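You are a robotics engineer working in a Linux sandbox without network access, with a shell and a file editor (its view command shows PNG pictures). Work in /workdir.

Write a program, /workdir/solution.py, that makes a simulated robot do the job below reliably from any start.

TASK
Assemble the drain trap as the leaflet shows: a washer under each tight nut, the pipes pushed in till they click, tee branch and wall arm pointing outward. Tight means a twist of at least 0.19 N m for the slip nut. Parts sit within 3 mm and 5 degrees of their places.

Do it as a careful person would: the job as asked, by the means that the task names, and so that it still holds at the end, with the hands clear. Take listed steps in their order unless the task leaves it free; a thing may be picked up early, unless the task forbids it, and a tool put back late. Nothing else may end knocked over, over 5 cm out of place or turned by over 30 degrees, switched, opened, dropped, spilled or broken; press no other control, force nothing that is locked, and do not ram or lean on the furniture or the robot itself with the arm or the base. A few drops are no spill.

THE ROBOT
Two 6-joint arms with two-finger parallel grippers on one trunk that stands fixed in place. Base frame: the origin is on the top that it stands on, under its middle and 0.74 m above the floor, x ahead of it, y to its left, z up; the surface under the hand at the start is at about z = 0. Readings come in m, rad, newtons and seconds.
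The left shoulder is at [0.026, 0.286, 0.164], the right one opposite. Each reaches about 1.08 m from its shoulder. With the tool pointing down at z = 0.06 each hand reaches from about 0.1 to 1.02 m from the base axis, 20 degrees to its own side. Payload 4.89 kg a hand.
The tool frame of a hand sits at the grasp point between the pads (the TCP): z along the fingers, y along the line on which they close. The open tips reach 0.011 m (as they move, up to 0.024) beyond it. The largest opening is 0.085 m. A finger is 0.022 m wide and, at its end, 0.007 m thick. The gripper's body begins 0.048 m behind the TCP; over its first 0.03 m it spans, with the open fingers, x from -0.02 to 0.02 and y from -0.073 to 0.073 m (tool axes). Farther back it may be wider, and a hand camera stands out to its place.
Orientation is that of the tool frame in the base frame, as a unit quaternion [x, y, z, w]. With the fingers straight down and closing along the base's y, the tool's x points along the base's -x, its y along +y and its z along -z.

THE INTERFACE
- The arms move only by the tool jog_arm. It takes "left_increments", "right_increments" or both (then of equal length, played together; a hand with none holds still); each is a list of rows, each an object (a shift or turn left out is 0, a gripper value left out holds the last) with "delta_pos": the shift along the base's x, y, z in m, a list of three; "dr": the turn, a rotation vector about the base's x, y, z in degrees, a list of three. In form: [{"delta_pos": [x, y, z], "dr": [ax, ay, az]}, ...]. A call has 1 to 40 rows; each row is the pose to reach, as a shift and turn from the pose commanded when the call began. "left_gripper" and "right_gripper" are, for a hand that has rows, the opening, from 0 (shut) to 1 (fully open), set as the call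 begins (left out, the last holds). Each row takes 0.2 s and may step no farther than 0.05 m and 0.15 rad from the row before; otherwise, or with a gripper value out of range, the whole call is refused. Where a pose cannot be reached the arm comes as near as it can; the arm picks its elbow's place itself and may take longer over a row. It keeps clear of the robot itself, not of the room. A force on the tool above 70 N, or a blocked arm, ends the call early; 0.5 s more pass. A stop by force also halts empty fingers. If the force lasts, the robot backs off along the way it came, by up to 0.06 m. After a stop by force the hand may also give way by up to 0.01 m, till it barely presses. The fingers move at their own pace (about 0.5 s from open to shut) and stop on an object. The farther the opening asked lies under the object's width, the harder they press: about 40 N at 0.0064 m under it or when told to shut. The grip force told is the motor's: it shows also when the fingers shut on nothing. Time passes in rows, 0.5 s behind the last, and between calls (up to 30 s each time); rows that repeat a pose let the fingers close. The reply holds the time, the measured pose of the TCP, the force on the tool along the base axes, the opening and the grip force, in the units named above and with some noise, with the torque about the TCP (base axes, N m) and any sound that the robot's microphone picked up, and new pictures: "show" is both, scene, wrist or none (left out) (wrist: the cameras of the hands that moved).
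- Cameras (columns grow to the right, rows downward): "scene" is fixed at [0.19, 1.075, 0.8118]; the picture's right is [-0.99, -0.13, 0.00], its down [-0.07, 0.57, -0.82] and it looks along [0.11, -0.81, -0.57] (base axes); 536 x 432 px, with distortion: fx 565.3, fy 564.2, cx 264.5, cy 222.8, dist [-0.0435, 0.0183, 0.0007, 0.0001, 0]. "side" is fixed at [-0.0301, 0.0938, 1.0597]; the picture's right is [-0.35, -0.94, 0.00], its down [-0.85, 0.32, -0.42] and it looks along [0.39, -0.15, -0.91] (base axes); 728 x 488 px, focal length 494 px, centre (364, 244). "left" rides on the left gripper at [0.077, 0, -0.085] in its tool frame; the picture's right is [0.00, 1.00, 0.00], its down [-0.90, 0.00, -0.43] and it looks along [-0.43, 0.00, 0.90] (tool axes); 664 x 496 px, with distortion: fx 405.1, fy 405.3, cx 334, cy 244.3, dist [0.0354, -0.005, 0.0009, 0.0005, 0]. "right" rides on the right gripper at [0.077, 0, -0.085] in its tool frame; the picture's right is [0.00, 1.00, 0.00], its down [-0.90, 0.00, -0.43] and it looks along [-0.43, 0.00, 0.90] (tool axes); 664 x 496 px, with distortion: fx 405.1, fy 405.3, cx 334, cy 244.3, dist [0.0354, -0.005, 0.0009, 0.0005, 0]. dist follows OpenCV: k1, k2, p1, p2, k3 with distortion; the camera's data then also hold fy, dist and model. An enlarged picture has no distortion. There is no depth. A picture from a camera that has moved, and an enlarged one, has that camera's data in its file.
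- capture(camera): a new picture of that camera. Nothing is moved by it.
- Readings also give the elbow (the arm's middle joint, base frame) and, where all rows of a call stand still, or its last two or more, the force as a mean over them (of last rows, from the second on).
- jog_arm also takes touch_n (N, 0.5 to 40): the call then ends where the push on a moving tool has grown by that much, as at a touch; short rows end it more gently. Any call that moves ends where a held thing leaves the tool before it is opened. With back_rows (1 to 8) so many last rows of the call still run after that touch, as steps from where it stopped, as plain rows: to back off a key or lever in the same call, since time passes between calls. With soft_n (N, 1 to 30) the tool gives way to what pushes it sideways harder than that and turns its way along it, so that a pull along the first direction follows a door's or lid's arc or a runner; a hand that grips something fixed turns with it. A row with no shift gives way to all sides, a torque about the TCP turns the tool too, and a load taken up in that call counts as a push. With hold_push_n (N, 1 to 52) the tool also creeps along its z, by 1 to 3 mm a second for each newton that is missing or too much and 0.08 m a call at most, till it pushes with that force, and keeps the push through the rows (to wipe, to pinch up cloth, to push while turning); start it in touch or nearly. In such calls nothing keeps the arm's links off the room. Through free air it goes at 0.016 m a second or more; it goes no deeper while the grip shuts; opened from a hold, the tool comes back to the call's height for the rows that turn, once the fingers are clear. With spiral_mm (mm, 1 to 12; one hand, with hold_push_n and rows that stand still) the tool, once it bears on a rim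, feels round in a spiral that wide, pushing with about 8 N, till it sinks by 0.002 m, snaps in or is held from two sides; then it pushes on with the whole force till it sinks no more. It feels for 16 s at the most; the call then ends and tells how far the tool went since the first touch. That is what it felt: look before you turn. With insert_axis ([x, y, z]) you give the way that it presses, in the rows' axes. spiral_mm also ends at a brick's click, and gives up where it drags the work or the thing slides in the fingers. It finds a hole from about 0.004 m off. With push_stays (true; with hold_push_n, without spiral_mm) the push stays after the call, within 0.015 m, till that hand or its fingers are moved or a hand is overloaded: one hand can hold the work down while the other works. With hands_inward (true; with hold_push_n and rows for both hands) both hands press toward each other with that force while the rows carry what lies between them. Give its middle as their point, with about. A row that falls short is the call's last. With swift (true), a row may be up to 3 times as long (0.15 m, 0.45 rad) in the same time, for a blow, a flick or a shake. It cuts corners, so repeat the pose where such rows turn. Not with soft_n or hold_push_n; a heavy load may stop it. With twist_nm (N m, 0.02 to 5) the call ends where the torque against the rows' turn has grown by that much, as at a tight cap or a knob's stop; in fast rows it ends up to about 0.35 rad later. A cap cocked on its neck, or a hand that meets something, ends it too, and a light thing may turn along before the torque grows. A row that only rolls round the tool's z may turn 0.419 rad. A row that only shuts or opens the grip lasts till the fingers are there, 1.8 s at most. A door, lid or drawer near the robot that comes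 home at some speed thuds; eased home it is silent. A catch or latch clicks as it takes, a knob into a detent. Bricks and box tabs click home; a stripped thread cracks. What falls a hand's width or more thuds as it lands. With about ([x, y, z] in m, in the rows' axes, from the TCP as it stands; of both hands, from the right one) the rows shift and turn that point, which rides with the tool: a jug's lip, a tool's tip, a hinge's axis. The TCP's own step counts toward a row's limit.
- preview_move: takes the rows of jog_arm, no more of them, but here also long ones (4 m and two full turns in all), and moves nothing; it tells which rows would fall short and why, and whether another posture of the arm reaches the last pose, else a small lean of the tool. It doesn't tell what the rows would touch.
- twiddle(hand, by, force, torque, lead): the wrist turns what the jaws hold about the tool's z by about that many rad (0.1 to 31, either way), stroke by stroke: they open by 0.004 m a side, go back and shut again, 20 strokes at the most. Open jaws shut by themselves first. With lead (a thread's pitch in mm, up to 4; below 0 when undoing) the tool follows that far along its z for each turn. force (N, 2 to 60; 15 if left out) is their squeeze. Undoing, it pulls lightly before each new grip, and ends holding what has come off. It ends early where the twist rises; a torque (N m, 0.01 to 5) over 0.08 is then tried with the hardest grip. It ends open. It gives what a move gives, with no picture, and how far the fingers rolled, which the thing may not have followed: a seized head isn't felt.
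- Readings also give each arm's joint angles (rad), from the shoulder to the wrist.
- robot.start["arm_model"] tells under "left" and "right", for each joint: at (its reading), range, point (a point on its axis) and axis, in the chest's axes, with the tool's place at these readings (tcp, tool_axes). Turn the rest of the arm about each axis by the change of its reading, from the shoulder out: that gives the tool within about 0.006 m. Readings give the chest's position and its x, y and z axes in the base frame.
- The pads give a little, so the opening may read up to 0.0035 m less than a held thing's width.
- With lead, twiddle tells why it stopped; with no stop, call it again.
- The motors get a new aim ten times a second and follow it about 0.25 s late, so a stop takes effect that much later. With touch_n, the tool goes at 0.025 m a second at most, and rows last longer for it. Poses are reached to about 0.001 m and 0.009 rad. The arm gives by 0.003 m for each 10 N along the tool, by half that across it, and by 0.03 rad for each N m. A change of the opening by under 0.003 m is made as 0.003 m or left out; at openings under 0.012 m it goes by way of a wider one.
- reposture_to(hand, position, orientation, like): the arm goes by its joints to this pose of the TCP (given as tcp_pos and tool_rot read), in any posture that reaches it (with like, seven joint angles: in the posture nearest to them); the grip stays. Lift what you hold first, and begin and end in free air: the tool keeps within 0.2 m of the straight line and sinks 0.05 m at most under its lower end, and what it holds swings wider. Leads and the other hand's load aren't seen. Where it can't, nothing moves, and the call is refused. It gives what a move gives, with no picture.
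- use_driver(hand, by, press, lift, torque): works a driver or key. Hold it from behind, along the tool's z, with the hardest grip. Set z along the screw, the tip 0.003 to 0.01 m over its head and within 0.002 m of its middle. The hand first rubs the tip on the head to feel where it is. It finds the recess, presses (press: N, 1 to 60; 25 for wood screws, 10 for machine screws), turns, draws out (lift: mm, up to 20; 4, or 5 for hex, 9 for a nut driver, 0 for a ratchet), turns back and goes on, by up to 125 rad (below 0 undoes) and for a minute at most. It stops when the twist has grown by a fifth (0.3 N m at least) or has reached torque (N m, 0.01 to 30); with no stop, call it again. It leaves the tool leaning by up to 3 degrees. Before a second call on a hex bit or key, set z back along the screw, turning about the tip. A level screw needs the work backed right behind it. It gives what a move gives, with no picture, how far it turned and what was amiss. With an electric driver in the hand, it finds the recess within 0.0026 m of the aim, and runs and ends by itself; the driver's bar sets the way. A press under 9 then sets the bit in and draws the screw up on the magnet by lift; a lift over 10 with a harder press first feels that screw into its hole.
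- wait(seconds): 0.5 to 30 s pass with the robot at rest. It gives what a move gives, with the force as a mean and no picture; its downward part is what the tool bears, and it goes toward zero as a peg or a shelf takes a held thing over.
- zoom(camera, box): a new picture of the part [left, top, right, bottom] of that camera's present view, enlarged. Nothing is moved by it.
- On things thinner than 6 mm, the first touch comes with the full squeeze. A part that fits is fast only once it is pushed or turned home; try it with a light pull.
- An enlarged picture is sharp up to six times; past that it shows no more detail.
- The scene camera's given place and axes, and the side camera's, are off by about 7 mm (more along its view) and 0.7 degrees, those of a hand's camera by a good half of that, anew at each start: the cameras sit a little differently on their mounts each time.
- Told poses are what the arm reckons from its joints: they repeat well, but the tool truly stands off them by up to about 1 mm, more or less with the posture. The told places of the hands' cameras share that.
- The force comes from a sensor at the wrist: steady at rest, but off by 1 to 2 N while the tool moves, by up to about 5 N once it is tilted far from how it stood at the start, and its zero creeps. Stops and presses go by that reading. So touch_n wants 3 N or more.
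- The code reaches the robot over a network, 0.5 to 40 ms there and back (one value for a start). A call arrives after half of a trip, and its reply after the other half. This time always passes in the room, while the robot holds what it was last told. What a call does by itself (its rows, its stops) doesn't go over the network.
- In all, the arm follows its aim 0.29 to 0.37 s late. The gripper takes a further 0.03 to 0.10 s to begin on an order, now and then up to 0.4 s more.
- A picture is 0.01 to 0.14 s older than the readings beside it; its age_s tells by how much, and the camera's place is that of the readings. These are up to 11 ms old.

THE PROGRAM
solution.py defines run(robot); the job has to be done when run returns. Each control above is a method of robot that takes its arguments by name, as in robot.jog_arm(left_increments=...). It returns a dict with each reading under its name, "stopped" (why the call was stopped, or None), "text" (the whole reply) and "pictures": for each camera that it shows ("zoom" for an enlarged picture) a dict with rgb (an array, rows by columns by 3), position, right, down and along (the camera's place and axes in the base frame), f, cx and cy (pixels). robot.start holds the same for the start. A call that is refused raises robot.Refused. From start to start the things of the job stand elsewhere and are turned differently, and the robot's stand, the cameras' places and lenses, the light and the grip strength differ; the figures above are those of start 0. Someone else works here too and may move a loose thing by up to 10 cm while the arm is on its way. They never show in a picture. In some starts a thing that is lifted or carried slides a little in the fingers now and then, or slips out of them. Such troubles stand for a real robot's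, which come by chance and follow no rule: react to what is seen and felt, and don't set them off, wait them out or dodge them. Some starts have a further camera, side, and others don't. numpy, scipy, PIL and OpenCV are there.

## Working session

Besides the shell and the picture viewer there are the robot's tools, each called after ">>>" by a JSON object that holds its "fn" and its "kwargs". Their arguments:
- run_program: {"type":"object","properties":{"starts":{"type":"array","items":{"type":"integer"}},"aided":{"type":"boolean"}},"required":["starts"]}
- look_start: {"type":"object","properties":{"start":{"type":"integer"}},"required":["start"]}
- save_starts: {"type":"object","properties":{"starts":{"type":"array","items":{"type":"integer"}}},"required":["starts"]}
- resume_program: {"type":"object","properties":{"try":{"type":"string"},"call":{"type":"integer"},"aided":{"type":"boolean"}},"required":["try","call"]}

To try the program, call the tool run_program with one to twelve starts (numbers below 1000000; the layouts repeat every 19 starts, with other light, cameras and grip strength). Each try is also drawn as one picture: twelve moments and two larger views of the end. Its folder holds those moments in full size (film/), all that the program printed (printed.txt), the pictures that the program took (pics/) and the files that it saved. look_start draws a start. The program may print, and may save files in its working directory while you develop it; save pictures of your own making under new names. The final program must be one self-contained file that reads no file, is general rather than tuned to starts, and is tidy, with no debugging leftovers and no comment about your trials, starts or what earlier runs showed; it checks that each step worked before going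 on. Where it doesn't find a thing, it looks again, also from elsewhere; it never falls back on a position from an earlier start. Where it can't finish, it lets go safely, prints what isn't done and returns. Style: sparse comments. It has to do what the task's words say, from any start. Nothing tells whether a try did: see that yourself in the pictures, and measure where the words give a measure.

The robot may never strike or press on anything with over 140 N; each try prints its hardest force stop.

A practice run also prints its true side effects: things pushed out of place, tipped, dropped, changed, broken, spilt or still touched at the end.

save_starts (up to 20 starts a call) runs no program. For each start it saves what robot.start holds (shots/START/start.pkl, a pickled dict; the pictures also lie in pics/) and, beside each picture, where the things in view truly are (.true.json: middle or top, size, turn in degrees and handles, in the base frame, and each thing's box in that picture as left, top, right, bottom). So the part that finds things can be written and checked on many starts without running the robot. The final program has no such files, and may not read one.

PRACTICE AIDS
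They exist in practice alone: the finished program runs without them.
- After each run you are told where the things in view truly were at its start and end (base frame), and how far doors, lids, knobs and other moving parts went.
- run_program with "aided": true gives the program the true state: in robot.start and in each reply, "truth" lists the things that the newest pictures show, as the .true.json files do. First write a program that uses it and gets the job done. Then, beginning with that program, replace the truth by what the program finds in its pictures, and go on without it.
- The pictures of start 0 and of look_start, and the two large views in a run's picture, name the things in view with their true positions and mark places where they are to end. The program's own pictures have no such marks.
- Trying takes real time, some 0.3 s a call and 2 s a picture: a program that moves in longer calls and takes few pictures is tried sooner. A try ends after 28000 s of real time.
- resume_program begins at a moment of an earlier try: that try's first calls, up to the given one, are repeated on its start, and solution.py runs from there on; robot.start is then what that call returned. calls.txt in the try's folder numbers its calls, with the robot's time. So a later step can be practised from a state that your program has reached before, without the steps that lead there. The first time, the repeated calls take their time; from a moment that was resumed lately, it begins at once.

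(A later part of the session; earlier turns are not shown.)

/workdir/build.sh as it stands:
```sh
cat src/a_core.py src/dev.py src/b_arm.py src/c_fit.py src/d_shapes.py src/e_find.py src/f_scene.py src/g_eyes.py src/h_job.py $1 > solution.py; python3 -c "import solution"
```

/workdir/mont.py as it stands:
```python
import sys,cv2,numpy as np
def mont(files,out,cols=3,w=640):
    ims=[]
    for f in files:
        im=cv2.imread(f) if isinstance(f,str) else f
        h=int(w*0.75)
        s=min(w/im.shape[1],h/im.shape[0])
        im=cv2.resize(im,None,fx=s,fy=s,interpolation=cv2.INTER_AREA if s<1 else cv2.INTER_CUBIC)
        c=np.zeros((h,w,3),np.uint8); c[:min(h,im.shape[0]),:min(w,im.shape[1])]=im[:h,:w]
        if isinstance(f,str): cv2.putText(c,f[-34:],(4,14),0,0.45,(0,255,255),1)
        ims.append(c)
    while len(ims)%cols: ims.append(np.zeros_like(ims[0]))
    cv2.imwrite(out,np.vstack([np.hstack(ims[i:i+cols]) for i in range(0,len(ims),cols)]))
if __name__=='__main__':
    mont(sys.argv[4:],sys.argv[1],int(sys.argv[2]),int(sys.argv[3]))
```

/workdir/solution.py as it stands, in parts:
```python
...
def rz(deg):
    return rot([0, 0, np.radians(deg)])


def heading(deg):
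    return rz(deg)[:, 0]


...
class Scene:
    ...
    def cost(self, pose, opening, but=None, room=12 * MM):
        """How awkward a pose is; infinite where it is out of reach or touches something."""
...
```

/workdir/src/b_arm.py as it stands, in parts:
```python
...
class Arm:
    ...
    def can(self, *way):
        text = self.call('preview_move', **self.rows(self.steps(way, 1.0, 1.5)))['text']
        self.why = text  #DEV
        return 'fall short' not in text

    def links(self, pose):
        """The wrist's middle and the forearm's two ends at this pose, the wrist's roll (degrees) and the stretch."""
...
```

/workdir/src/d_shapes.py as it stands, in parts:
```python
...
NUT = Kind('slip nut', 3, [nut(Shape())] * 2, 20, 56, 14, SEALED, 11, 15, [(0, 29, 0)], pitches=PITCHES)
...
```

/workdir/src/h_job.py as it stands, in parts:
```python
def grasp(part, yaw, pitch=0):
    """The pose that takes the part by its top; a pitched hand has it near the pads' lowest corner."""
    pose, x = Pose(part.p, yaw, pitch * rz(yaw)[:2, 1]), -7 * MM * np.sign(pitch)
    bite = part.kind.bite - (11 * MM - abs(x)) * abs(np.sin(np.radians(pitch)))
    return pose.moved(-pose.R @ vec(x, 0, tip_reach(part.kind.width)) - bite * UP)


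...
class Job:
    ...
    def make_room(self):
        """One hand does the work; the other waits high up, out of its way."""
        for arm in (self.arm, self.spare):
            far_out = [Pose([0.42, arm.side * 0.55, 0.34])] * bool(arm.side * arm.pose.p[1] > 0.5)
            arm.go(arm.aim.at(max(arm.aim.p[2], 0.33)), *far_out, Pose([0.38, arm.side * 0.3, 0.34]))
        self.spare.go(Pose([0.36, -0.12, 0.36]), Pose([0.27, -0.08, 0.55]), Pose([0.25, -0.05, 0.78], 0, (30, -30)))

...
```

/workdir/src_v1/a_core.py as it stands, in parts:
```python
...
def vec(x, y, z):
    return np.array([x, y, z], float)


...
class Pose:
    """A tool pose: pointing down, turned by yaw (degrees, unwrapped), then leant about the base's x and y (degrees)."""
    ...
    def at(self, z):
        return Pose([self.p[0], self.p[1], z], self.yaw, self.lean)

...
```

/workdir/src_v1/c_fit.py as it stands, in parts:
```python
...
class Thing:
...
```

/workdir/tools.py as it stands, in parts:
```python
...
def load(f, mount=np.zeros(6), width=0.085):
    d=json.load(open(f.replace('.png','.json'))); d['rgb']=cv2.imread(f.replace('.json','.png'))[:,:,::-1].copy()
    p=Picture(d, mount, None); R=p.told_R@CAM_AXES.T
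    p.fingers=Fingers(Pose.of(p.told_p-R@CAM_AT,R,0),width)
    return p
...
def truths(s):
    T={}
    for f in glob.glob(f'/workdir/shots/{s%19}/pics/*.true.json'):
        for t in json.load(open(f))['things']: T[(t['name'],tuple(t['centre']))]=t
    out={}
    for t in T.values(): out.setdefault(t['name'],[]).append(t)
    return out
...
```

>>> {"fn": "run_program", "kwargs": {"starts": [1,12,16,17]}}

```text
start 1: the program ran to its end; ended at 663 s after 299 calls; force stops 0; side effects: none; picture: runs/019_start1/film.png
truly, at the start (base frame, m): clamped trap bend middle [0.304, -0.002, 0.059], turned 84.0 degrees; slip washer middle [0.225, 0.329, 0.009], turned -92.0 degrees; slip washer middle [0.222, 0.257, 0.009], turned -92.0 degrees; slip washer middle [0.22, 0.185, 0.009], turned -92.0 degrees; slip nut middle [0.214, -0.226, 0.014], turned -77.0 degrees; slip nut middle [0.231, -0.303, 0.014], turned -77.0 degrees; baffle tee middle [0.316, 0.288, 0.059], turned -92.0 degrees; wall arm middle [0.32, -0.271, 0.059], turned -77.0 degrees; slip nut middle [0.248, -0.38, 0.014], turned -77.0 degrees; tailpiece middle [0.313, 0.184, 0.047], turned -92.0 degrees; drain trap leaflet middle [0.52, -0.297, 0.133], turned -92.0 degrees; blue work t-shirt middle [0.527, 0.099, 0.04], its own corners (two of the hem, then the upper outer ends) [[0.41, 0.109, 0.002], [0.538, 0.117, 0.002], [0.426, -0.005, 0.002], [0.454, 0.169, 0.001]], the middle of its top edge [0.661, 0.075, 0.005], 13% lying open; folded work t-shirt middle [0.529, -0.671, 0.037], turned -89.0 degrees; folded work t-shirt middle [0.546, -0.666, 0.017], turned -91.0 degrees; slip washer tray middle [0.27, 0.256, 0.015], turned -92.0 degrees; disposer motor leaflet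 middle [0.629, 0.345, 0.813], turned -90.0 degrees
truly, at the end (base frame, m): clamped trap bend middle [0.302, -0.002, 0.059], turned 82.0 degrees; slip washer middle [0.297, -0.047, 0.206], turned -132.0 degrees; slip washer middle [0.308, 0.044, 0.12], turned -113.0 degrees; slip washer middle [0.297, -0.047, 0.12], turned -93.0 degrees; slip nut middle [0.296, -0.047, 0.117], turned -93.0 degrees; slip nut middle [0.296, -0.047, 0.203], turned -72.0 degrees; baffle tee middle [0.295, -0.061, 0.149], turned 83.0 degrees; wall arm middle [0.315, 0.102, 0.149], turned 84.0 degrees; slip nut middle [0.309, 0.044, 0.117], turned -113.0 degrees; tailpiece middle [0.296, -0.047, 0.223], turned -91.0 degrees; grinding chamber leaflet middle [0.629, -0.115, 0.813], turned -90.0 degrees; blue work t-shirt middle [0.527, 0.099, 0.04], its own corners (two of the hem, then the upper outer ends) [[0.41, 0.109, 0.002], [0.538, 0.117, 0.002], [0.426, -0.005, 0.002], [0.454, 0.169, 0.001]], the middle of its top edge [0.661, 0.075, 0.005], 13% lying open; drain trap leaflet middle [0.52, -0.297, 0.133], turned -92.0 degrees; slip nut tray middle [0.274, -0.293, 0.038], turned -77.0 degrees
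618 real 398
take tailpiece [315.3 272.6 156.3] y-60.7 l[ 0.  -0.2] part [316.7 272.2  90.2] y-0.2 t0.0 s0.92
 at grasp [316.8 271.8  96.5] y-60.3 l[ 0.1 -0.1] part [316.6 272.2  90.4] y-0.2 t0.0 s0.90
 closed [316.8 271.8  96.6] y-60.3 l[0.1 0.1] 43.7 [-0.2  0.2  0.9] 28.9
 seat [325.2 -98.6 326.8] y-60.1 l[-0.1  0.3] [296.4 -48.4 204.6] y0.0 t0.0 s0.62 change [ 0.5 -0.1 -0.3]
 held [324.5 -98.3 320.2] y-0.0 t0.3 s0.93 change [ 0.2 -0.4  0.4]
 held [296.4 -48.6 308.6] y-0.0 t0.3 s0.93 change [-0.   0.  -0.2]
  gap [ 0.  -0.1  3.6] [-0.5  1.1  0. ] False
  push [296.9 -48.8 274. ] [-0.3  0.8  1.3]
  push [297.  -48.8 273.8] [-0.3  0.9  5. ]
  push [297.1 -49.  273.8] [-0.6  1.1  7.5]
  push [297.3 -48.7 273.7] [-1.   0.2 11.6]
  push [297.4 -49.  273.7] [-1.2  0.8 13.9]
  push [297.1 -48.8 273.7] [ 0.1  0.5 16.4]
  ! t656 snap |  [297.  -49.  272.3] y-60.3 l[-0.4 -0.2]
  push [297.  -49.  272.3] [-1.2  1.9 17.9]
 placed [296.5 -48.4 266.7] y-0.2 t0.3 s0.87 off [ 0.1 -0.   1.1]
END 0

start 12: the program ran to its end; ended at 304 s after 336 calls; force stops 0; side effects: none; picture: runs/019_start12/film.png
truly, at the start (base frame, m): clamped trap bend middle [0.172, -0.064, 0.059], turned 61.0 degrees; slip washer middle [0.181, 0.276, 0.009], turned -91.0 degrees; slip washer middle [0.179, 0.204, 0.009], turned -91.0 degrees; slip washer middle [0.178, 0.132, 0.009], turned -91.0 degrees; slip nut middle [0.191, -0.275, 0.014], turned -84.0 degrees; slip nut middle [0.199, -0.354, 0.014], turned -84.0 degrees; baffle tee middle [0.273, 0.236, 0.059], turned -91.0 degrees; wall arm middle [0.291, -0.332, 0.059], turned -84.0 degrees; slip nut middle [0.208, -0.432, 0.014], turned -84.0 degrees; tailpiece middle [0.271, 0.132, 0.047], turned -91.0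 degrees; blue work t-shirt middle [0.477, 0.049, 0.04], its own corners (two of the hem, then the upper outer ends) [[0.36, 0.059, 0.002], [0.488, 0.067, 0.002], [0.377, -0.055, 0.002], [0.404, 0.119, 0.001]], the middle of its top edge [0.611, 0.025, 0.005], 13% lying open; folded work t-shirt middle [0.479, -0.721, 0.037], turned -89.0 degrees; folded work t-shirt middle [0.496, -0.716, 0.017], turned -91.0 degrees; shirt board middle [0.485, -0.717, 0.004], turned -90.0 degrees; drain trap leaflet middle [0.493, -0.334, 0.133], turned -93.0 degrees; slip washer tray middle [0.227, 0.203, 0.015], turned -91.0 degrees
truly, at the end (base frame, m): clamped trap bend middle [0.171, -0.064, 0.059], turned 60.0 degrees; slip washer middle [0.181, 0.276, 0.009], turned -91.0 degrees; slip washer middle [0.195, -0.023, 0.12], turned -110.0 degrees; slip washer middle [0.149, -0.103, 0.12], turned -91.0 degrees; slip nut middle [0.149, -0.103, 0.117], turned -82.0 degrees; slip nut middle [0.199, -0.354, 0.014], turned -84.0 degrees; baffle tee middle [0.273, 0.236, 0.059], turned -91.0 degrees; wall arm middle [0.291, -0.332, 0.059], turned -84.0 degrees; slip nut middle [0.208, -0.432, 0.014], turned -84.0 degrees; tailpiece middle [0.271, 0.132, 0.047], turned -91.0 degrees; drain trap leaflet middle [0.493, -0.334, 0.133], turned -93.0 degrees; grinding chamber leaflet middle [0.579, -0.165, 0.813], turned -90.0 degrees; slip nut tray middle [0.243, -0.349, 0.038], turned -84.0 degrees; blue work t-shirt middle [0.477, 0.049, 0.04], its own corners (two of the hem, then the upper outer ends) [[0.36, 0.059, 0.002], [0.488, 0.067, 0.002], [0.377, -0.055, 0.002], [0.404, 0.119, 0.001]], the middle of its top edge [0.611, 0.025, 0.005], 13% lying open
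201.1 -353.    31. ] y-30.0 l[-4.  -6.9] cost 14.3 left hand would fall short: row 10 (row 10: the arm would meet the robot's body; short by 0.011 m and 0.0 rad; no clear posture reaches the last pose 
  no [ 198.6 -351.6   31.9] y-30.0 l[ -8.  -13.9] cost 15.1 left hand would fall short: row 10 (row 10: the arm would meet the other arm; short by 0.069 m and 0.0 rad; no clear posture reaches the last pose fro
  no [ 200.5 -353.9   31. ] y-225.0 l[-5.7 -5.7] cost 17.0 left hand would fall short: row 21 (row 21: the arm would meet the other arm; short by 0.099 m and 0.0 rad; no clear posture reaches the last pose fro
TROUBLE t302 the place is out of reach
Stopped because the place is out of reach. Not done: nut on B, tee, room for the wall arm, wall arm, washer on the tee, nut on the tee, tailpiece.
  ! t304 None | stopped in row 6 (left hand): the arm was blocked (forearm on something outside); the commanded pose is now the measured one [ 336.2 -219.9  354. ] y-0.1 l[ 0.1 14.9]
END 7

start 16: the program ran to its end; ended at 645 s after 284 calls; force stops 0; side effects: none; picture: runs/019_start16/film.png
truly, at the start (base frame, m): clamped trap bend middle [0.187, -0.121, 0.059], turned 0.0 degrees; slip washer middle [0.248, 0.225, 0.009], turned -94.0 degrees; slip washer middle [0.243, 0.153, 0.009], turned -94.0 degrees; slip washer middle [0.239, 0.081, 0.009], turned -94.0 degrees; slip nut middle [0.248, -0.298, 0.014], turned -84.0 degrees; slip nut middle [0.256, -0.376, 0.014], turned -84.0 degrees; baffle tee middle [0.338, 0.181, 0.059], turned -94.0 degrees; wall arm middle [0.348, -0.355, 0.059], turned -84.0 degrees; slip nut middle [0.264, -0.455, 0.014], turned -84.0 degrees; tailpiece middle [0.332, 0.077, 0.047], turned -94.0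 degrees; blue work t-shirt middle [0.527, -0.001, 0.04], its own corners (two of the hem, then the upper outer ends) [[0.41, 0.009, 0.002], [0.538, 0.017, 0.002], [0.427, -0.105, 0.002], [0.454, 0.069, 0.001]], the middle of its top edge [0.661, -0.025, 0.005], 13% lying open; folded work t-shirt middle [0.529, -0.771, 0.037], turned -89.0 degrees; folded work t-shirt middle [0.546, -0.766, 0.017], turned -91.0 degrees; drain trap leaflet middle [0.526, -0.385, 0.133], turned -90.0 degrees; shirt board middle [0.535, -0.767, 0.004], turned -90.0 degrees
truly, at the end (base frame, m): clamped trap bend middle [0.186, -0.119, 0.059], turned 0.0 degrees; slip washer middle [0.14, -0.119, 0.206], turned -100.0 degrees; slip washer middle [0.232, -0.12, 0.12], turned -113.0 degrees; slip washer middle [0.14, -0.119, 0.12], turned -95.0 degrees; slip nut middle [0.14, -0.119, 0.117], turned -79.0 degrees; slip nut middle [0.232, -0.12, 0.117], turned -98.0 degrees; baffle tee middle [0.127, -0.119, 0.149], turned -1.0 degrees; wall arm middle [0.29, -0.12, 0.149], turned 0.0 degrees; slip nut middle [0.14, -0.119, 0.203], turned 138.0 degrees; tailpiece middle [0.14, -0.119, 0.223], turned -93.0 degrees; grinding chamber leaflet middle [0.629, -0.215, 0.813], turned -90.0 degrees
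7.6 156.6] y-60.5 l[-0.1 -0.2] part [331.   77.7  89.5] y-0.0 t0.0 s0.95
 at grasp [331.   77.5  95.1] y-60.1 l[-0.1 -0.2] part [331.2  77.8  89.3] y-0.0 t0.0 s0.96
 closed [331.2  77.7  95.5] y-60.0 l[-0.1  0.1] 43.7 [-0.8  0.6  1.1] 36.4
 seat [ 168.5 -170.   325.3] y-60.0 l[-0.1  0.1] [ 139.5 -119.   203.7] y0.0 t0.0 s0.74 change [-0.5  0.9 -0.4]
 held [ 168.1 -170.2  319.4] y-0.0 t0.2 s0.98 change [-0.  -0.4 -0.2]
 held [ 139.5 -119.1  307.9] y-0.0 t0.3 s0.95 change [-0.2  0.1 -0.1]
  gap [ 0.7 -0.3  3.3] [-0.1  0.8  0.7] False
  push [ 140.  -119.1  272.9] [-0.3  1.1  2.5]
  push [ 140.  -119.2  272.8] [-0.6  1.4  5.8]
  push [ 140.1 -119.3  272.7] [-0.6  1.6  8.1]
  push [ 140.1 -119.1  272.6] [-0.7  1.9 12.7]
  push [ 140.2 -119.2  272.6] [-0.6  2.1 15.1]
  push [ 140.5 -119.   272.3] [-0.6  1.  19.1]
  ! t638 snap |  [ 140.2 -119.   271.3] y-60.3 l[-0.4  0.4]
  push [ 140.2 -119.   271.3] [ 1.1  4.1 19.1]
 placed [ 139.5 -118.7  265.6] y0.0 t0.1 s0.87 off [0.  0.3 0.8]
END 0

start 17: the program ran to its end; ended at 624 s after 287 calls; force stops 0; side effects: none; picture: runs/019_start17/film.png
truly, at the start (base frame, m): clamped trap bend middle [0.227, -0.007, 0.059], turned 144.0 degrees; slip washer middle [0.259, 0.328, 0.009], turned -92.0 degrees; slip washer middle [0.256, 0.256, 0.009], turned -92.0 degrees; slip washer middle [0.254, 0.184, 0.009], turned -92.0 degrees; slip nut middle [0.227, -0.218, 0.014], turned -88.0 degrees; slip nut middle [0.231, -0.297, 0.014], turned -88.0 degrees; baffle tee middle [0.35, 0.286, 0.059], turned -92.0 degrees; wall arm middle [0.324, -0.281, 0.059], turned -88.0 degrees; slip nut middle [0.234, -0.376, 0.014], turned -88.0 degrees; tailpiece middle [0.347, 0.182, 0.047], turned -92.0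 degrees; drain trap leaflet middle [0.514, -0.271, 0.133], turned -89.0 degrees; blue work t-shirt middle [0.527, 0.098, 0.04], its own corners (two of the hem, then the upper outer ends) [[0.41, 0.108, 0.002], [0.538, 0.117, 0.002], [0.426, -0.006, 0.002], [0.454, 0.169, 0.001]], the middle of its top edge [0.661, 0.074, 0.005], 13% lying open; slip washer tray middle [0.304, 0.254, 0.015], turned -92.0 degrees; grinding chamber leaflet middle [0.629, -0.115, 0.813], turned -90.0 degrees; slip nut tray middle [0.275, -0.295, 0.038], turned -88.0 degrees; disposer motor leaflet middle [0.629, 0.345, 0.813], turned -90.0 degrees
truly, at the end (base frame, m): clamped trap bend middle [0.226, -0.005, 0.059], turned 143.0 degrees; slip washer middle [0.263, -0.033, 0.206], turned -131.0 degrees; slip washer middle [0.189, 0.022, 0.12], turned -111.0 degrees; slip washer middle [0.262, -0.033, 0.12], turned -93.0 degrees; slip nut middle [0.263, -0.033, 0.117], turned -81.0 degrees; slip nut middle [0.189, 0.022, 0.117], turned -103.0 degrees; baffle tee middle [0.273, -0.041, 0.149], turned 143.0 degrees; wall arm middle [0.143, 0.057, 0.149], turned 143.0 degrees; slip nut middle [0.263, -0.033, 0.203], turned -88.0 degrees; tailpiece middle [0.263, -0.033, 0.223], turned -82.0 degrees; grinding chamber leaflet middle [0.629, -0.115, 0.813], turned -90.0 degrees; blue work t-shirt middle [0.527, 0.098, 0.04], its own corners (two of the hem, then the upper outer ends) [[0.41, 0.108, 0.002], [0.538, 0.117, 0.002], [0.426, -0.006, 0.002], [0.454, 0.169, 0.001]], the middle of its top edge [0.661, 0.074, 0.005], 13% lying open; drain trap leaflet middle [0.514, -0.271, 0.133], turned -89.0 degrees; slip nut tray middle [0.275, -0.295, 0.038], turned -88.0 degrees
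.5 182.1  90.1] y-0.0 t0.0 s0.90
 at grasp [347.5 182.1  96.7] y-59.9 l[-0.1  0.1] part [347.4 182.2  90.2] y-0.0 t0.0 s0.99
 closed [347.5 182.1  96.9] y-59.9 l[-0.1  0.1] 43.5 [-0.2 -0.  -0.5] 33.9
 seat [291.8 -84.1 327.5] y-59.9 l[-0.1  0.1] [262.9 -33.2 204.2] y0.0 t0.0 s0.73 change [ 0.1  0.2 -0.5]
 held [292.8 -83.5 320.6] y-0.0 t0.7 s0.87 change [-0.1  1.1  0.2]
 held [263.1 -32.7 308.4] y0.0 t0.4 s0.95 change [ 0.2 -0.1 -0.3]
  gap [0.1 0.2 2.8] [ 0.3 -0.4 -1.1] False
  push [262.  -33.8 274.2] [ 0.7 -0.4  0.6]
  push [262.  -33.9 274.1] [0.6 0.1 4.5]
  push [262.1 -34.  274. ] [0.5 0.2 6.7]
  push [262.4 -34.2 273.9] [ 0.3 -0.1 11.1]
  push [262.3 -34.  273.3] [ 0.8 -0.3 12.7]
  push [262.8 -34.4 271.4] [ 0.4  0.3 12.8]
  push [262.8 -34.4 271.3] [ 0.2  0.6 15.3]
  push [262.9 -34.6 271.2] [ 0.3  0.6 17.2]
  ! t617 snap |  [262.3 -34.1 270. ] y-59.7 l[ 0.2 -1. ]
  push [262.3 -34.1 270. ] [-1.2  1.1 19.9]
 placed [263.2 -32.9 266.5] y-0.1 t0.2 s0.93 off [0.3 0.2 1.3]
END 0
```

```bash
cd /workdir; grep -n -E "TROUBLE|  ! |label|  no |hidden|spiral|calibrated" runs/019_start{1,16,17}/printed.txt | cut -c10-230; echo; grep -v "^  no" runs/019_start12/printed.txt | cut -c1-150 | head -80; grep "^  no" runs/019_start12/printed.txt | head -24 | cut -c1-150
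```

```text
start1/printed.txt:8:calibrated [-4.3  2.   0.6] [0.49, -0.07, -0.22] [303.7  -3.7 118.9] y83.8 t0.0 s0.00 share 0.80
start1/printed.txt:9: label -1 [415.6 -15.6 179.2] y-186.1 l[-0.2 -2.1] [391.   16.7  26.5] [-15.8  14.3  18.3] 335 70
start1/printed.txt:10: label 1 [169.6  33.4 170.2] y-26.2 l[-3.2 -7. ] [429.6  20.3  32.5] [ 5.6  0.  -0.6] 335 70
start1/printed.txt:86:  ! t378 snap |  [297.1 -47.3 204.6] y38.0 l[0.4 0.6]
start1/printed.txt:90:hidden ['tailpiece']
start1/printed.txt:106:  spiral went since the first touch: [0.0005, -0.0009, -0.0003] | chest position: [0.0, 0.0, 0.1639] | chest axes: [[1.0, 0.0, 0.0001], [0.0, 1.0, 0.0], [-0.0001, 0.0, 1.0]]
start1/printed.txt:111:  ! t471 snap |  [308.2  39.7 173.8] y84.5 l[-5.5  0.9]
start1/printed.txt:153:  ! t656 snap |  [297.  -49.  272.3] y-60.3 l[-0.4 -0.2]
start16/printed.txt:8:calibrated [ 2.5  1.7 -4.7] [-0.16, 0.25, -0.06] [ 186.1 -120.9  118.2] y0.7 t0.0 s0.00 share 0.82
start16/printed.txt:9: label -1 [ 165.  -257.9  169.6] y70.5 l[ 7.6 -2.8] [402.8  13.9  28. ] [-12.5  16.7  22.3] 335 70
start16/printed.txt:10: label 1 [184.5  19.4 169.2] y-89.2 l[-8.1 -0.2] [424.9  14.6  28.8] [-1.9 -0.3 -0.6] 335 70
start16/printed.txt:86:  ! t395 snap |  [ 140.6 -119.6  202.8] y44.7 l[-0.1  0.1]
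start16/printed.txt:90:hidden []
start16/printed.txt:106:  ! t445 snap |  [ 232.1 -119.7  169.8] y0.1 l[ 0.1 -0.1]
start16/printed.txt:148:  ! t638 snap |  [ 140.2 -119.   271.3] y-60.3 l[-0.4  0.4]
start17/printed.txt:8:calibrated [-1.5 -6.2  0.2] [-0.02, -0.02, -0.04] [226.9  -6.8 118.7] y144.2 t0.0 s0.00 share 0.74
start17/printed.txt:9: label -1 [309.8 107.9 170.3] y-125.8 l[-6.5  4.7] [419.1  16.5  31.8] [-26.1  16.7  22.1] 335 70
start17/printed.txt:10: label 1 [ 144.5 -121.3  169.8] y54.0 l[ 6.5 -4.9] [409.6  15.   32.1] [ 2.  -0.4 -0.9] 335 70
start17/printed.txt:86:  ! t378 snap |  [261.7 -33.4 204.9] y-172.0 l[-0.9 -0.1]
start17/printed.txt:90:hidden []
start17/printed.txt:106:  ! t428 snap |  [190.   20.5 171.4] y-216.5 l[-0.1  0.8]
start17/printed.txt:150:  ! t617 snap |  [262.3 -34.1 270. ] y-59.7 l[ 0.2 -1. ]

== finding the trap t4 real 6
 cal [202.5 -58.7 228.6] y0.1 l[ 0.1 24.8] [168.5 -60.2 111.3] y60.1 t0.0 s0.78
 cal [168.7 -63.4 204.4] y69.9 l[-0.1  0.1] [169.3 -61.7 111.1] y60.1 t0.0 s0.82
 cal [180.8 -65.4 340.4] y-30.0 l[ 9.7 17.2] [170.9 -59.7 111.4] y60.1 t0.0 s0.82
 cal [170.1 -62.3 204.9] y-90.2 l[5.1 0.1] [173.6 -62.4 110.5] y60.1 t0.0 s0.82
 cal [208.6 -12.2 259.5] y-130.3 l[-7.6  6.6] [171.8 -65.3 110.8] y60.2 t0.0 s0.85
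 cal [154.4 -61.5 212.8] y-169.9 l[  2.7 -14.8] [173.6 -64.4 110.9] y60.1 t0.0 s0.80
calibrated [-2.4  3.9 -7. ] [0.22, 0.03, 0.08] [171.4 -62.5 118.4] y60.1 t0.0 s0.00 share 0.75
 label -1 [ 301.3 -111.2  169.8] y-189.8 l[1.5 7.7] [390.9  15.9  25.6] [-22.1  15.4  19.5] 335 70
 label 1 [ -8.8 112.  158.2] y-50.1 l[-25.4 -21.2] [409.1   6.8   6.6] [ -5.3  -8.8 -19. ] 335 70
trap [171.4 -62.5 118.4] y60.1 t0.0 s0.00
   washer [178.5 135.   15.4] y-0.0 t0.0 s0.53
   washer [182.1 279.5  15.1] y-0.0 t0.0 s0.49
   washer [180.  206.8  16.2] y-0.0 t0.0 s0.45
   slip nut [ 205.8 -429.7   23.6] y-0.0 t0.0 s0.56
   slip nut [ 198.  -350.9   24.1] y0.0 t0.0 s0.54
   slip nut [ 189.5 -272.6   22.4] y-0.0 t0.0 s0.39
   wall arm [ 284.7 -271.2   96. ] y-84.3 t0.0 s1.00
   tee [274.5 223.8 116. ] y91.4 t0.0 s0.52
   tailpiece [ 219.5 -393.5   92.9] y-0.0 t0.0 s0.47
== washer on A t59 real 49
take washer [178.7 134.6 151.1] y-60.1 l[0.2 0. ] part [178.5 133.3  14.1] y-0.0 t0.0 s0.96
 at grasp [178.7 132.9  30.9] y-60.1 l[0.2 0. ] part [177.8 133.1  13.7] y-0.0 t0.0 s0.97
 closed [177.8 133.2  31.1] y-60.1 l[0.2 0. ] 44.0 [ 0.2 -0.   0.1] 35.7
 seat [ 177.3 -152.5  166.4] y-60.1 l[0.2 0. ] [ 149.3 -102.6  118.6] y-0.0 t0.0 s0.91 change [ 0.8 -0.2  0.2]
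 held [ 177.9 -153.   149.7] y0.0 t0.8 s0.93 change [-0.6  0.3 -0.7]
 held [ 149.3 -103.   138.1] y-0.0 t0.3 s0.93 change [ 0.2 -0.2 -0.3]
  gap [-0.  -0.2  0.3] [-0.1  0.1  0.8] True
  gap [-0.  -0.2  0.3] [-0.1  0.1  0.8] True
  gap [-0.  -0.2  0.3] [-0.1  0.1  0.8] True
 placed [ 149.6 -102.8  124.5] y0.0 t0.7 s0.93 off [ 0.3 -0.2 -0.3]
== nut on A t98 real 70
take slip nut [ 189.6 -272.6  159.2] y-60.1 l[0.  0.3] part [ 191.  -274.4   23. ] y-0.0 t0.0 s0.88
 at grasp [ 191.6 -274.2   28.4] y-60.1 l[0.  0.3] part [ 190.6 -275.    23.9] y-0.0 t0.0 s0.83
 closed [ 190.2 -275.    30.1] y-59.7 l[-0.2 -0. ] 56.800000000000004 [0.4 0.3 1.9] 35.8
 seat [ 177.3 -152.   172.4] y-59.7 l[-0.2 -0. ] [ 150.  -102.5  118.2] y0.0 t0.0 s0.67 change [ 1.5 -0.1 -0.2]
 held [ 177.2 -152.   166.6] y0.0 t0.2 s0.75 change [ 0.3 -0.1 -0.3]
 held [ 150.  -102.2  154.3] y-0.0 t0.3 s0.72 change [0.  0.1 0.2]
  gap [-1.2 -1.1 -0. ] [-1.5 -3.3  0.8] True
 placed [ 149.2 -103.3  132.9] y0.0 t0.3 s0.76 off [-0.8 -0.8 -0.3]
 onto [ 149.5 -103.9  170.8] y-70.0 l[-0.3  0.2] [ 148.9 -103.4  133. ] y0.0 t0.3 s0.80
 twiddle [ 149.3 -103.9  135.3] y-168.4 l[-0.1 -0. ] 7.994 4
 twiddle [ 148.7 -103.8  133.7] y-80.1 l[-0.5 -0.2] 4.381 4
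  twist 0.37 [-0.3  0.1  1. ] 0.0568
 placed [ 148.2 -102.8  126.9] y0.0 t0.3 s0.80 off [-0.7  0.6 -0.5]
== washer on B t208 real 136
take washer [177.3 209.6 157.4] y-45.5 l[5.8 5.8] part [179.4 205.3  14.4] y-0.0 t0.0 s0.93
 at grasp [176.9 207.6  32.4] y-44.9 l[5.6 5.5] part [179.1 204.8  14. ] y-0.0 t0.0 s0.97
 closed [176.9 207.6  32.4] y-44.9 l[5.6 5.5] 42.8 [-0.3  0.3 -0.4] 35.1
 seat [216.8 -72.2 172.1] y-64.9 l[7.2 3.3] [194.4 -22.3 118.8] y-0.0 t0.0 s0.96 change [-0.1  0.4  0.3]
 held [218.4 -75.4 152.1] y-19.9 t3.0 s0.98 change [-0.3  0.   1.6]
 held [194.3 -22.5 138.1] y-20.3 t0.0 s0.97 change [ 0.  -0.1 -0.1]
  gap [ 0.2 -0.4 -0.3] [-1.1 -0.6 -0.1] True
  gap [ 0.2 -0.4 -0.3] [-1.1 -0.6 -0.1] True
  gap [ 0.2 -0.4 -0.3] [-1.1 -0.6 -0.1] True
 placed [194.7 -22.7 124.4] y0.0 t0.5 s0.94 off [ 0.4 -0.4 -0.6]
== nut on B t236 real 155
take slip nut [ 201.6 -352.6  160.1] y-210.0 l[-3.8 -6.8] part [ 198.2 -352.3   23.2] y0.0 t0.0 s0.91
 at grasp [ 202.4 -353.8   44.8] y-210.0 l[-3.8 -6.8] part [ 198.4 -352.    23.8] y0.0 t0.0 s0.93
 closed [ 202.1 -354.2   46.5] y-210.0 l[-3.8 -6.8] 44.699999999999996 [0.3 1.3 4.8] 0.3
TROUBLE t255 the slip nut is not to be found
 board [171.6 -62.  118.4] y59.6 t0.0 s0.93
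   washer [182.4 279.7  14.6] y0.0 t0.0 s0.50
   slip nut [ 205.2 -430.1   22.7] y0.0 t0.0 s0.55
   slip nut [ 197.5 -350.9   23.8] y0.0 t0.0 s0.51
   wall arm [ 284.3 -271.1   95.8] y-84.4 t0.0 s1.00
   tee [274.6 223.8 115.8] y91.3 t0.0 s0.53
   tailpiece [ 218.7 -393.9   91.6] y-0.0 t0.0 s0.50
TROUBLE t282 the place is out of reach
TROUBLE t295 the place is out of reach
TROUBLE t297 the place is out of reach
TROUBLE t300 the place is out of reach
TROUBLE t302 the place is out of reach
Stopped because the place is out of reach. Not done: nut on B, tee, room for the wall arm, wall arm, washer on the tee, nut on the tee, tailpiece.
  ! t304 None | stopped in row 6 (left hand): the arm was blocked (forearm on something outside); the commanded pose is now the measured one [ 336.2 -
END 7 
                                                                                                                                                      
  no [-48.4  64.2 158.2] y-29.9 l[-16.5 -28.6] cost 3.5 left hand would fall short: row 13, 14, 15, 16, 17 (row 13: the arm would meet the robot's bod
  no [ 198.9 -351.8   32.2] y-225.0 l[-11.3 -11.3] cost 3.4 left hand would fall short: row 17 (row 17: the arm would meet the other arm; short by 0.0
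  no [ 196.8 -349.7   32.7] y-225.0 l[-17. -17.] cost 4.9 left hand would fall short: row 17 (row 17: the arm would meet the other arm; short by 0.089
  no [ 198.6 -352.    32.2] y-60.0 l[-13.9  -8. ] cost 5.7 left hand would fall short: row 15 (row 15: the arm would meet the robot's body; short by 0
  no [ 194.7 -347.7   32.8] y-225.0 l[-22.6 -22.6] cost 5.9 left hand would fall short: row 18 (row 18: the arm would meet the other arm; short by 0.1
  no [ 200.  -354.5   31.3] y-60.0 l[-6.9 -4. ] cost 6.2 left hand would fall short: row 15 (row 15: the arm would meet the robot's body; short by 0.0
  no [ 194.  -348.6   32.8] y-210.0 l[-16.  -27.7] cost 6.5 left hand would fall short: row 16 (row 16: the arm would meet the other arm; short by 0.1
  no [ 196.5 -350.1   32.7] y-210.0 l[-12.  -20.8] cost 7.5 left hand would fall short: row 16 (row 16: the arm would meet the other arm; short by 0.0
  no [ 198.4 -351.8   31.9] y-225.0 l[-11.3 -11.3] cost 3.4 left hand would fall short: row 21 (row 21: the arm would meet the other arm; short by 0.1
  no [ 196.3 -349.7   32.4] y-225.0 l[-17. -17.] cost 4.9 left hand would fall short: row 21, 22 (row 21: the arm would meet the other arm; short by 0
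  no [ 199.6 -354.5   31. ] y-60.0 l[-6.9 -4. ] cost 5.2 left hand would fall short: row 10 (row 10: the arm would meet the other arm; short by 0.106 
  no [ 194.3 -347.7   32.5] y-225.0 l[-22.6 -22.6] cost 5.9 left hand would fall short: row 21, 22 (row 21: the arm would meet the other arm; short by
  no [ 198.1 -352.    31.9] y-60.0 l[-13.9  -8. ] cost 6.2 left hand would fall short: row 10 (row 10: the arm would meet the other arm; short by 0.10
  no [ 193.6 -348.6   32.5] y-210.0 l[-16.  -27.7] cost 6.6 left hand would fall short: row 20, 21 (row 20: the arm would meet the other arm; short by
  no [ 196.1 -350.1   32.4] y-210.0 l[-12.  -20.8] cost 7.6 left hand would fall short: row 21 (row 21: the arm would meet the other arm; short by 0.1
  no [ 200.5 -353.9   31. ] y-45.0 l[-5.7 -5.7] cost 7.8 left hand would fall short: row 10 (row 10: the arm would meet the other arm; short by 0.098 
  no [ 206.  -429.2   30.8] y-135.0 l[ 11.3 -11.3] cost 8.2 left hand would fall short: row 11, 12, 13, 14, 15 (row 11: the arm would meet the robot's
  no [ 198.4 -351.8   31.9] y-45.0 l[-11.3 -11.3] cost 9.1 left hand would fall short: row 10 (row 10: the arm would meet the other arm; short by 0.11
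  no [ 201.1 -353.    31. ] y-210.0 l[-4.  -6.9] cost 10.2 left hand would fall short: row 20 (row 20: the arm would meet the robot's body; short by 0
  no [ 197.8 -352.1   31.9] y-75.0 l[-15.5  -4.1] cost 10.5 left hand would fall short: row 10 (row 10: the arm would meet the other arm; short by 0.0
  no [ 198.6 -351.6   31.9] y-210.0 l[ -8.  -13.9] cost 11.2 left hand would fall short: row 20 (row 20: the arm would meet the other arm; short by 0.
  no [ 198.6 -355.    31. ] y-75.0 l[-7.7 -2.1] cost 12.3 left hand would fall short: row 10 (row 10: the arm would meet the other arm; short by 0.103
  no [ 206.  -429.2   30.8] y45.0 l[ 11.3 -11.3] cost 12.3 left hand would fall short: row 9, 10, 11, 12 (row 9: the arm would meet the robot's body; 
  no [ 201.1 -353.    31. ] y-30.0 l[-4.  -6.9] cost 14.3 left hand would fall short: row 10 (row 10: the arm would meet the robot's body; short by 0.
```

View /workdir/runs/019_start12/film.png

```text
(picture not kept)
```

```bash
cd /workdir && cat > x1.py <<'E'
def run(robot):
    job = Job(robot); a = job.arm
    job.make_room()
    out=[]
    for x, y in ((0.199,-0.354),(0.208,-0.432),(0.17,-0.40)):
        nut = Thing(NUT.shape, vec(x,y,0.024))
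        for pitch in (-16,0,8,16,24,32):
            line=''
            for yaw in range(-240,121,20):
                pose = grasp(nut,yaw,pitch); _,_,_,roll,stretch=a.links(pose)
                if abs(roll)>169 or stretch>0.805: line+=' .'; continue
                ok=a.can(Pose([0.3,-0.1,0.25],yaw*0.5),Pose([0.3,-0.3,0.2],yaw,pose.lean),pose.at(0.16),pose)
                c='+' if ok else 'b' if 'body' in a.why else 'a' if 'other arm' in a.why else '?'
                line+=' '+c; out.append((x,y,yaw,pitch,c))
            print(x,y,'%3d'%pitch,line)
    import pickle; pickle.dump(out,open('prev.pkl','wb'))
E
bash build.sh x1.py; P=runs/019_start12/pics; python3 mont.py m1.png 2 664 $(ls $P/*left.png | sed -n 2,4p) $(ls $P/*zoom.png | sed -n 8p)
```

```text
(no output)
```

>>> {"fn": "run_program", "kwargs": {"starts": [12], "aided": true}}

```text
start 12: the program ran to its end; ended at 19 s after 266 calls; force stops 0; side effects: none; picture: runs/020_start12/film.png
truly, at the start (base frame, m): clamped trap bend middle [0.172, -0.064, 0.059], turned 61.0 degrees; slip washer middle [0.181, 0.276, 0.009], turned -91.0 degrees; slip washer middle [0.179, 0.204, 0.009], turned -91.0 degrees; slip washer middle [0.178, 0.132, 0.009], turned -91.0 degrees; slip nut middle [0.191, -0.275, 0.014], turned -84.0 degrees; slip nut middle [0.199, -0.354, 0.014], turned -84.0 degrees; baffle tee middle [0.273, 0.236, 0.059], turned -91.0 degrees; wall arm middle [0.291, -0.332, 0.059], turned -84.0 degrees; slip nut middle [0.208, -0.432, 0.014], turned -84.0 degrees; tailpiece middle [0.271, 0.132, 0.047], turned -91.0 degrees; blue work t-shirt middle [0.477, 0.049, 0.04], its own corners (two of the hem, then the upper outer ends) [[0.36, 0.059,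 0.002], [0.488, 0.067, 0.002], [0.377, -0.055, 0.002], [0.404, 0.119, 0.001]], the middle of its top edge [0.611, 0.025, 0.005], 13% lying open; folded work t-shirt middle [0.479, -0.721, 0.037], turned -89.0 degrees; folded work t-shirt middle [0.496, -0.716, 0.017], turned -91.0 degrees; shirt board middle [0.485, -0.717, 0.004], turned -90.0 degrees; drain trap leaflet middle [0.493, -0.334, 0.133], turned -93.0 degrees; slip washer tray middle [0.227, 0.203, 0.015], turned -91.0 degrees
truly, at the end (base frame, m): clamped trap bend middle [0.172, -0.064, 0.059], turned 61.0 degrees; slip washer middle [0.181, 0.276, 0.009], turned -91.0 degrees; slip washer middle [0.179, 0.204, 0.009], turned -91.0 degrees; slip washer middle [0.178, 0.132, 0.009], turned -91.0 degrees; slip nut middle [0.191, -0.275, 0.014], turned -84.0 degrees; slip nut middle [0.199, -0.354, 0.014], turned -84.0 degrees; baffle tee middle [0.273, 0.236, 0.059], turned -91.0 degrees; wall arm middle [0.291, -0.332, 0.059], turned -84.0 degrees; slip nut middle [0.208, -0.432, 0.014], turned -84.0 degrees; tailpiece middle [0.271, 0.132, 0.047], turned -91.0 degrees; grinding chamber leaflet middle [0.579, -0.165, 0.813], turned -90.0 degrees; slip washer tray middle [0.227, 0.203, 0.015], turned -91.0 degrees; blue work t-shirt middle [0.477, 0.049, 0.04], its own corners (two of the hem, then the upper outer ends) [[0.36, 0.059, 0.002], [0.488, 0.067, 0.002], [0.377, -0.055, 0.002], [0.404, 0.119, 0.001]], the middle of its top edge [0.611, 0.025, 0.005], 13% lying open
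0.199 -0.354 -16  . b + + + + + b b a a b a a a a a . .
0.199 -0.354   0  . b b + + + + b a a b b a a a + b . .
0.199 -0.354   8  . b b + + + + b a a b + a a a + b . .
0.199 -0.354  16  . a b a a a b a a a b + + + + + b . .
0.199 -0.354  24  . a a a a b b b b b b + + + + + + . .
0.199 -0.354  32  . a a a a b b . . . ? + + + + + + . .
0.208 -0.432 -16  . . ? + + + b a a a a a a b b . . . .
0.208 -0.432   0  ? b b b b b a a a b b a a a b a a . .
0.208 -0.432   8  ? b b b b b b b b b b a a a + a a . .
0.208 -0.432  16  ? a a b b b . . . . . ? + + + b a . .
0.208 -0.432  24  ? a a b b . . . . . . . + + + b a . .
0.208 -0.432  32  ? a a b b . . . . . . . ? + + b a . .
0.17 -0.4 -16  ? a b b a b a a a a a a a a a b b . .
0.17 -0.4   0  ? a a a a a a a a a a a a a a a a . .
0.17 -0.4   8  ? a a a a a a a a a a a a a a a a . .
0.17 -0.4  16  ? a a a a b b b b b a a a a a a a . .
0.17 -0.4  24  ? a a a a b . . . . . a a a b a a . .
0.17 -0.4  32  ? a a a a . . . . . . ? b + b a a . .
```

View /workdir/m1.png

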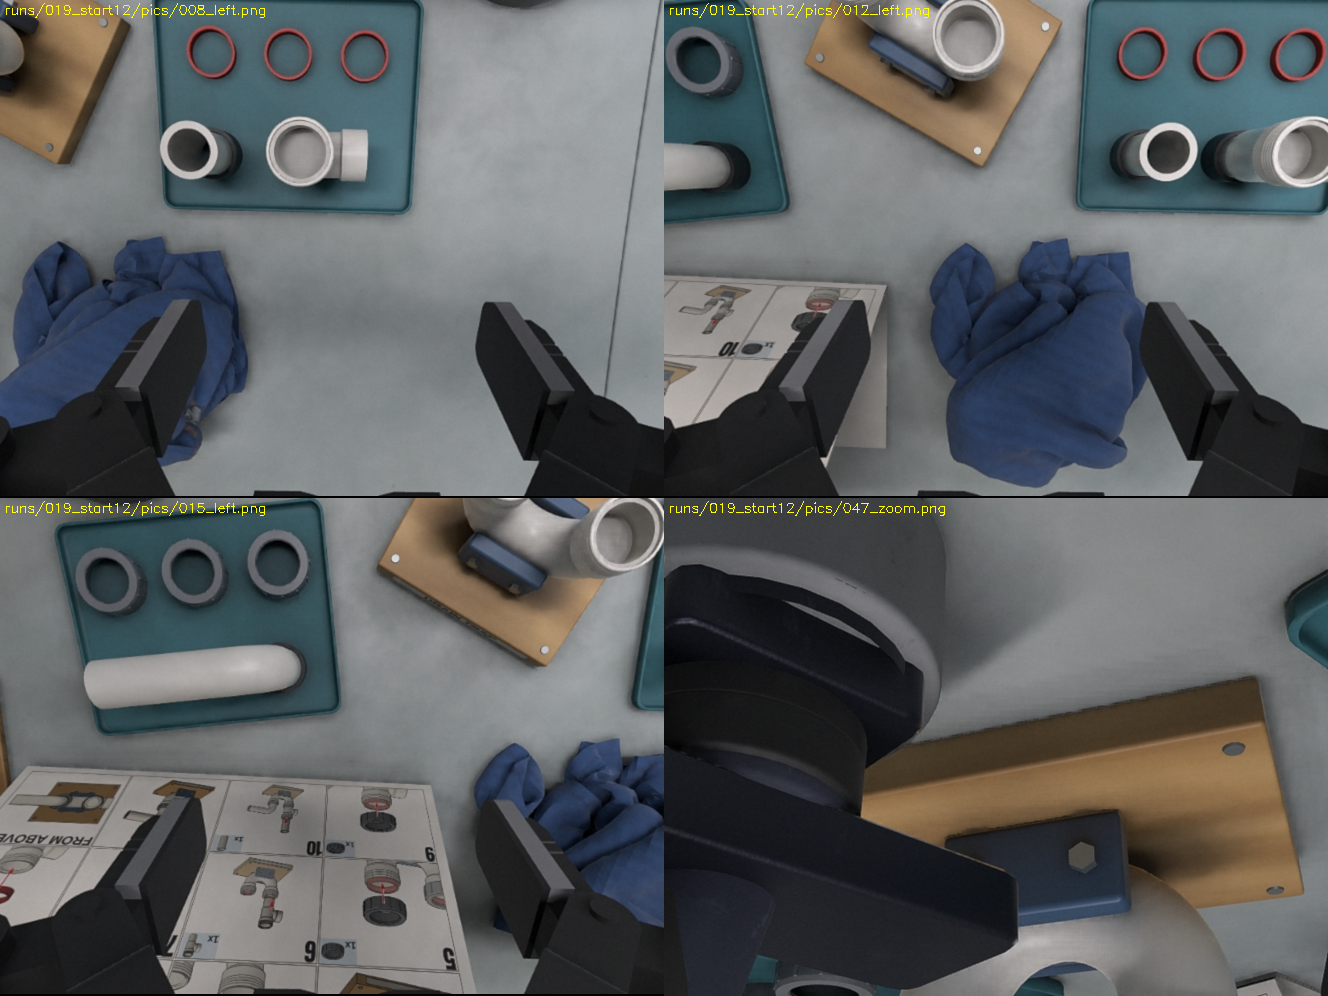

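```bash
cd /workdir && bash build.sh && cat > sim.py <<'E'
from tools import *
import solution as S
class R: pass
def job(s):
    r=R(); r.start=pickle.load(open(f'shots/{s}/start.pkl','rb')); j=S.Job(r); sc=j.scene; T=truths(s); t=T['clamped trap bend'][0]
    sc.trap=S.Thing(S.BARE_TRAP,[*t['centre'][:2],.118],rz(t['yaw']))
    for k,n in ((S.WASHER,'slip washer'),(S.NUT,'slip nut'),(S.TEE,'baffle tee'),(S.WALL_ARM,'wall arm'),(S.TAILPIECE,'tailpiece')):
        for t in T[n]:
            p=np.array(t['centre'])+{S.TEE:0.0135,S.WALL_ARM:-0.058}.get(k,0)*heading(t['yaw']); p[2]=.004+k.length
            sc.loose.append(S.Thing(k.shape,p,rz(t['yaw']+180*(k is S.TEE))))
    return j
E
cat > t11.py <<'E'
from sim import *
prev=pickle.load(open('runs/020_start12/prev.pkl','rb'))
j=job(12); sc=j.scene
sc.loose=[p for p in sc.loose if abs(p.p[1]+0.275)>0.002 or p.kind is not S.NUT]
D={(x,y,yaw,p):c for x,y,yaw,p,c in prev}
print('    ',''.join('%7d'%y for y in range(-220,81,20)))
for pitch in (-16,0,8,16,24,32):
    print('%4d'%pitch,''.join('%6.1f%s'%(sc.cost(S.grasp(S.Thing(S.NUT.shape,vec(.199,-.354,.024)),yaw,pitch),.07,vec(.199,-.354,0)),D.get((.199,-.354,yaw,pitch),'.')) for yaw in range(-220,81,20)))
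# model of the robot's own check: distance of some tool points to the other base axis
B=vec(.06,-.42,0)
rows=[]
for x,y,yaw,p,c in prev:
    if c=='?': continue
    pose=S.grasp(S.Thing(S.NUT.shape,vec(x,y,.024)),yaw,p)
    rows.append((pose,c))
def dist(pt,top): return np.hypot(np.hypot(pt[...,0]-B[0],pt[...,1]-B[1]),np.maximum(pt[...,2]-top,0))
from scipy.optimize import differential_evolution
P=np.array([r[0].p for r in rows]); RR=np.array([r[0].R for r in rows]); ok=np.array([r[1]=='+' for r in rows])
def margin(v):
    def w(l): return P+RR@np.array(l)
    top=v[0]
    return np.min([dist(w([0,0,-.02]),top)-v[1],dist(w([0,0,-.1]),top)-v[2],dist(w([0,0,-.18]),top)-v[3],dist(w([0,0,-.242]),top)-v[4],dist(w([.077,0,v[8]]),top)-v[5],
       dist(w([0,v[7],-.05]),top)-v[6],dist(w([0,-v[7],-.05]),top)-v[6]],0)
f=lambda v:np.sum(1/(1+np.exp(np.clip(np.where(ok,1,-1)*margin(v)/.002,-30,30))))
r=differential_evolution(f,[(0.05,.35)]+[(0.05,.2)]*6+[(0.02,.07),(-.14,-.06)],seed=1,maxiter=300,tol=1e-4)
print(r.x*1e3,r.fun,((margin(r.x)>0)!=ok).sum(),len(ok))
E
python3 t11.py; ls runs/003_start0/pics runs/002_start0/pics | head -40
```

```text
        -220   -200   -180   -160   -140   -120   -100    -80    -60    -40    -20      0     20     40     60     80
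 -16    infb   inf+   inf+   inf+   inf+   inf+   infb   infb   0.0a   0.0a   1.6b   1.7a   1.2a   0.0a   0.0a   2.0a
   0    infb   infb   inf+   inf+   inf+   3.1+   3.6b   infa   2.6a   0.0b   0.5b   1.7a   1.7a   0.0a   0.2+   4.0b
   8    0.9b   infb   inf+   inf+   3.5+   0.0+   2.7b   infa   4.0a   0.0b   0.0+   1.4a   2.5a   1.1a   1.1+   infb
  16    0.4a   1.6b   1.7a   1.2a   0.0a   0.0b   1.4a   infa   infa   3.2b   0.1+   1.5+   2.3+   0.7+   inf+   infb
  24    0.4a   1.1a   1.8a   1.5a   0.0b   0.2b   2.0b   infb   infb   infb   inf+   inf+   inf+   inf+   inf+   inf+
  32    0.4a   0.6a   1.6a   1.9a   0.4b   3.8b   inf.   inf.   inf.   inf?   inf+   inf+   inf+   inf+   inf+   inf+
[ 147.   148.8  142.2  145.   117.6  100.9  120.3   70.  -111.1] 9.776744629631743 4 247
runs/002_start0/pics:
000_left.json
000_left.png
000_right.json
000_right.png
000_scene.json
000_scene.png
000_side.json
000_side.png
001_right.json
001_right.png
002_zoom.json
002_zoom.png
003_zoom.json
003_zoom.png
004_zoom.json
004_zoom.png
005_zoom.json
005_zoom.png
006_zoom.json
006_zoom.png
008_right.json
008_right.png
010_left.json
010_left.png
011_left.json
011_left.png

runs/003_start0/pics:
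000_left.json
000_left.png
000_right.json
000_right.png
000_scene.json
000_scene.png
000_side.json
000_side.png
001_left.json
001_left.png
002_zoom.json
```

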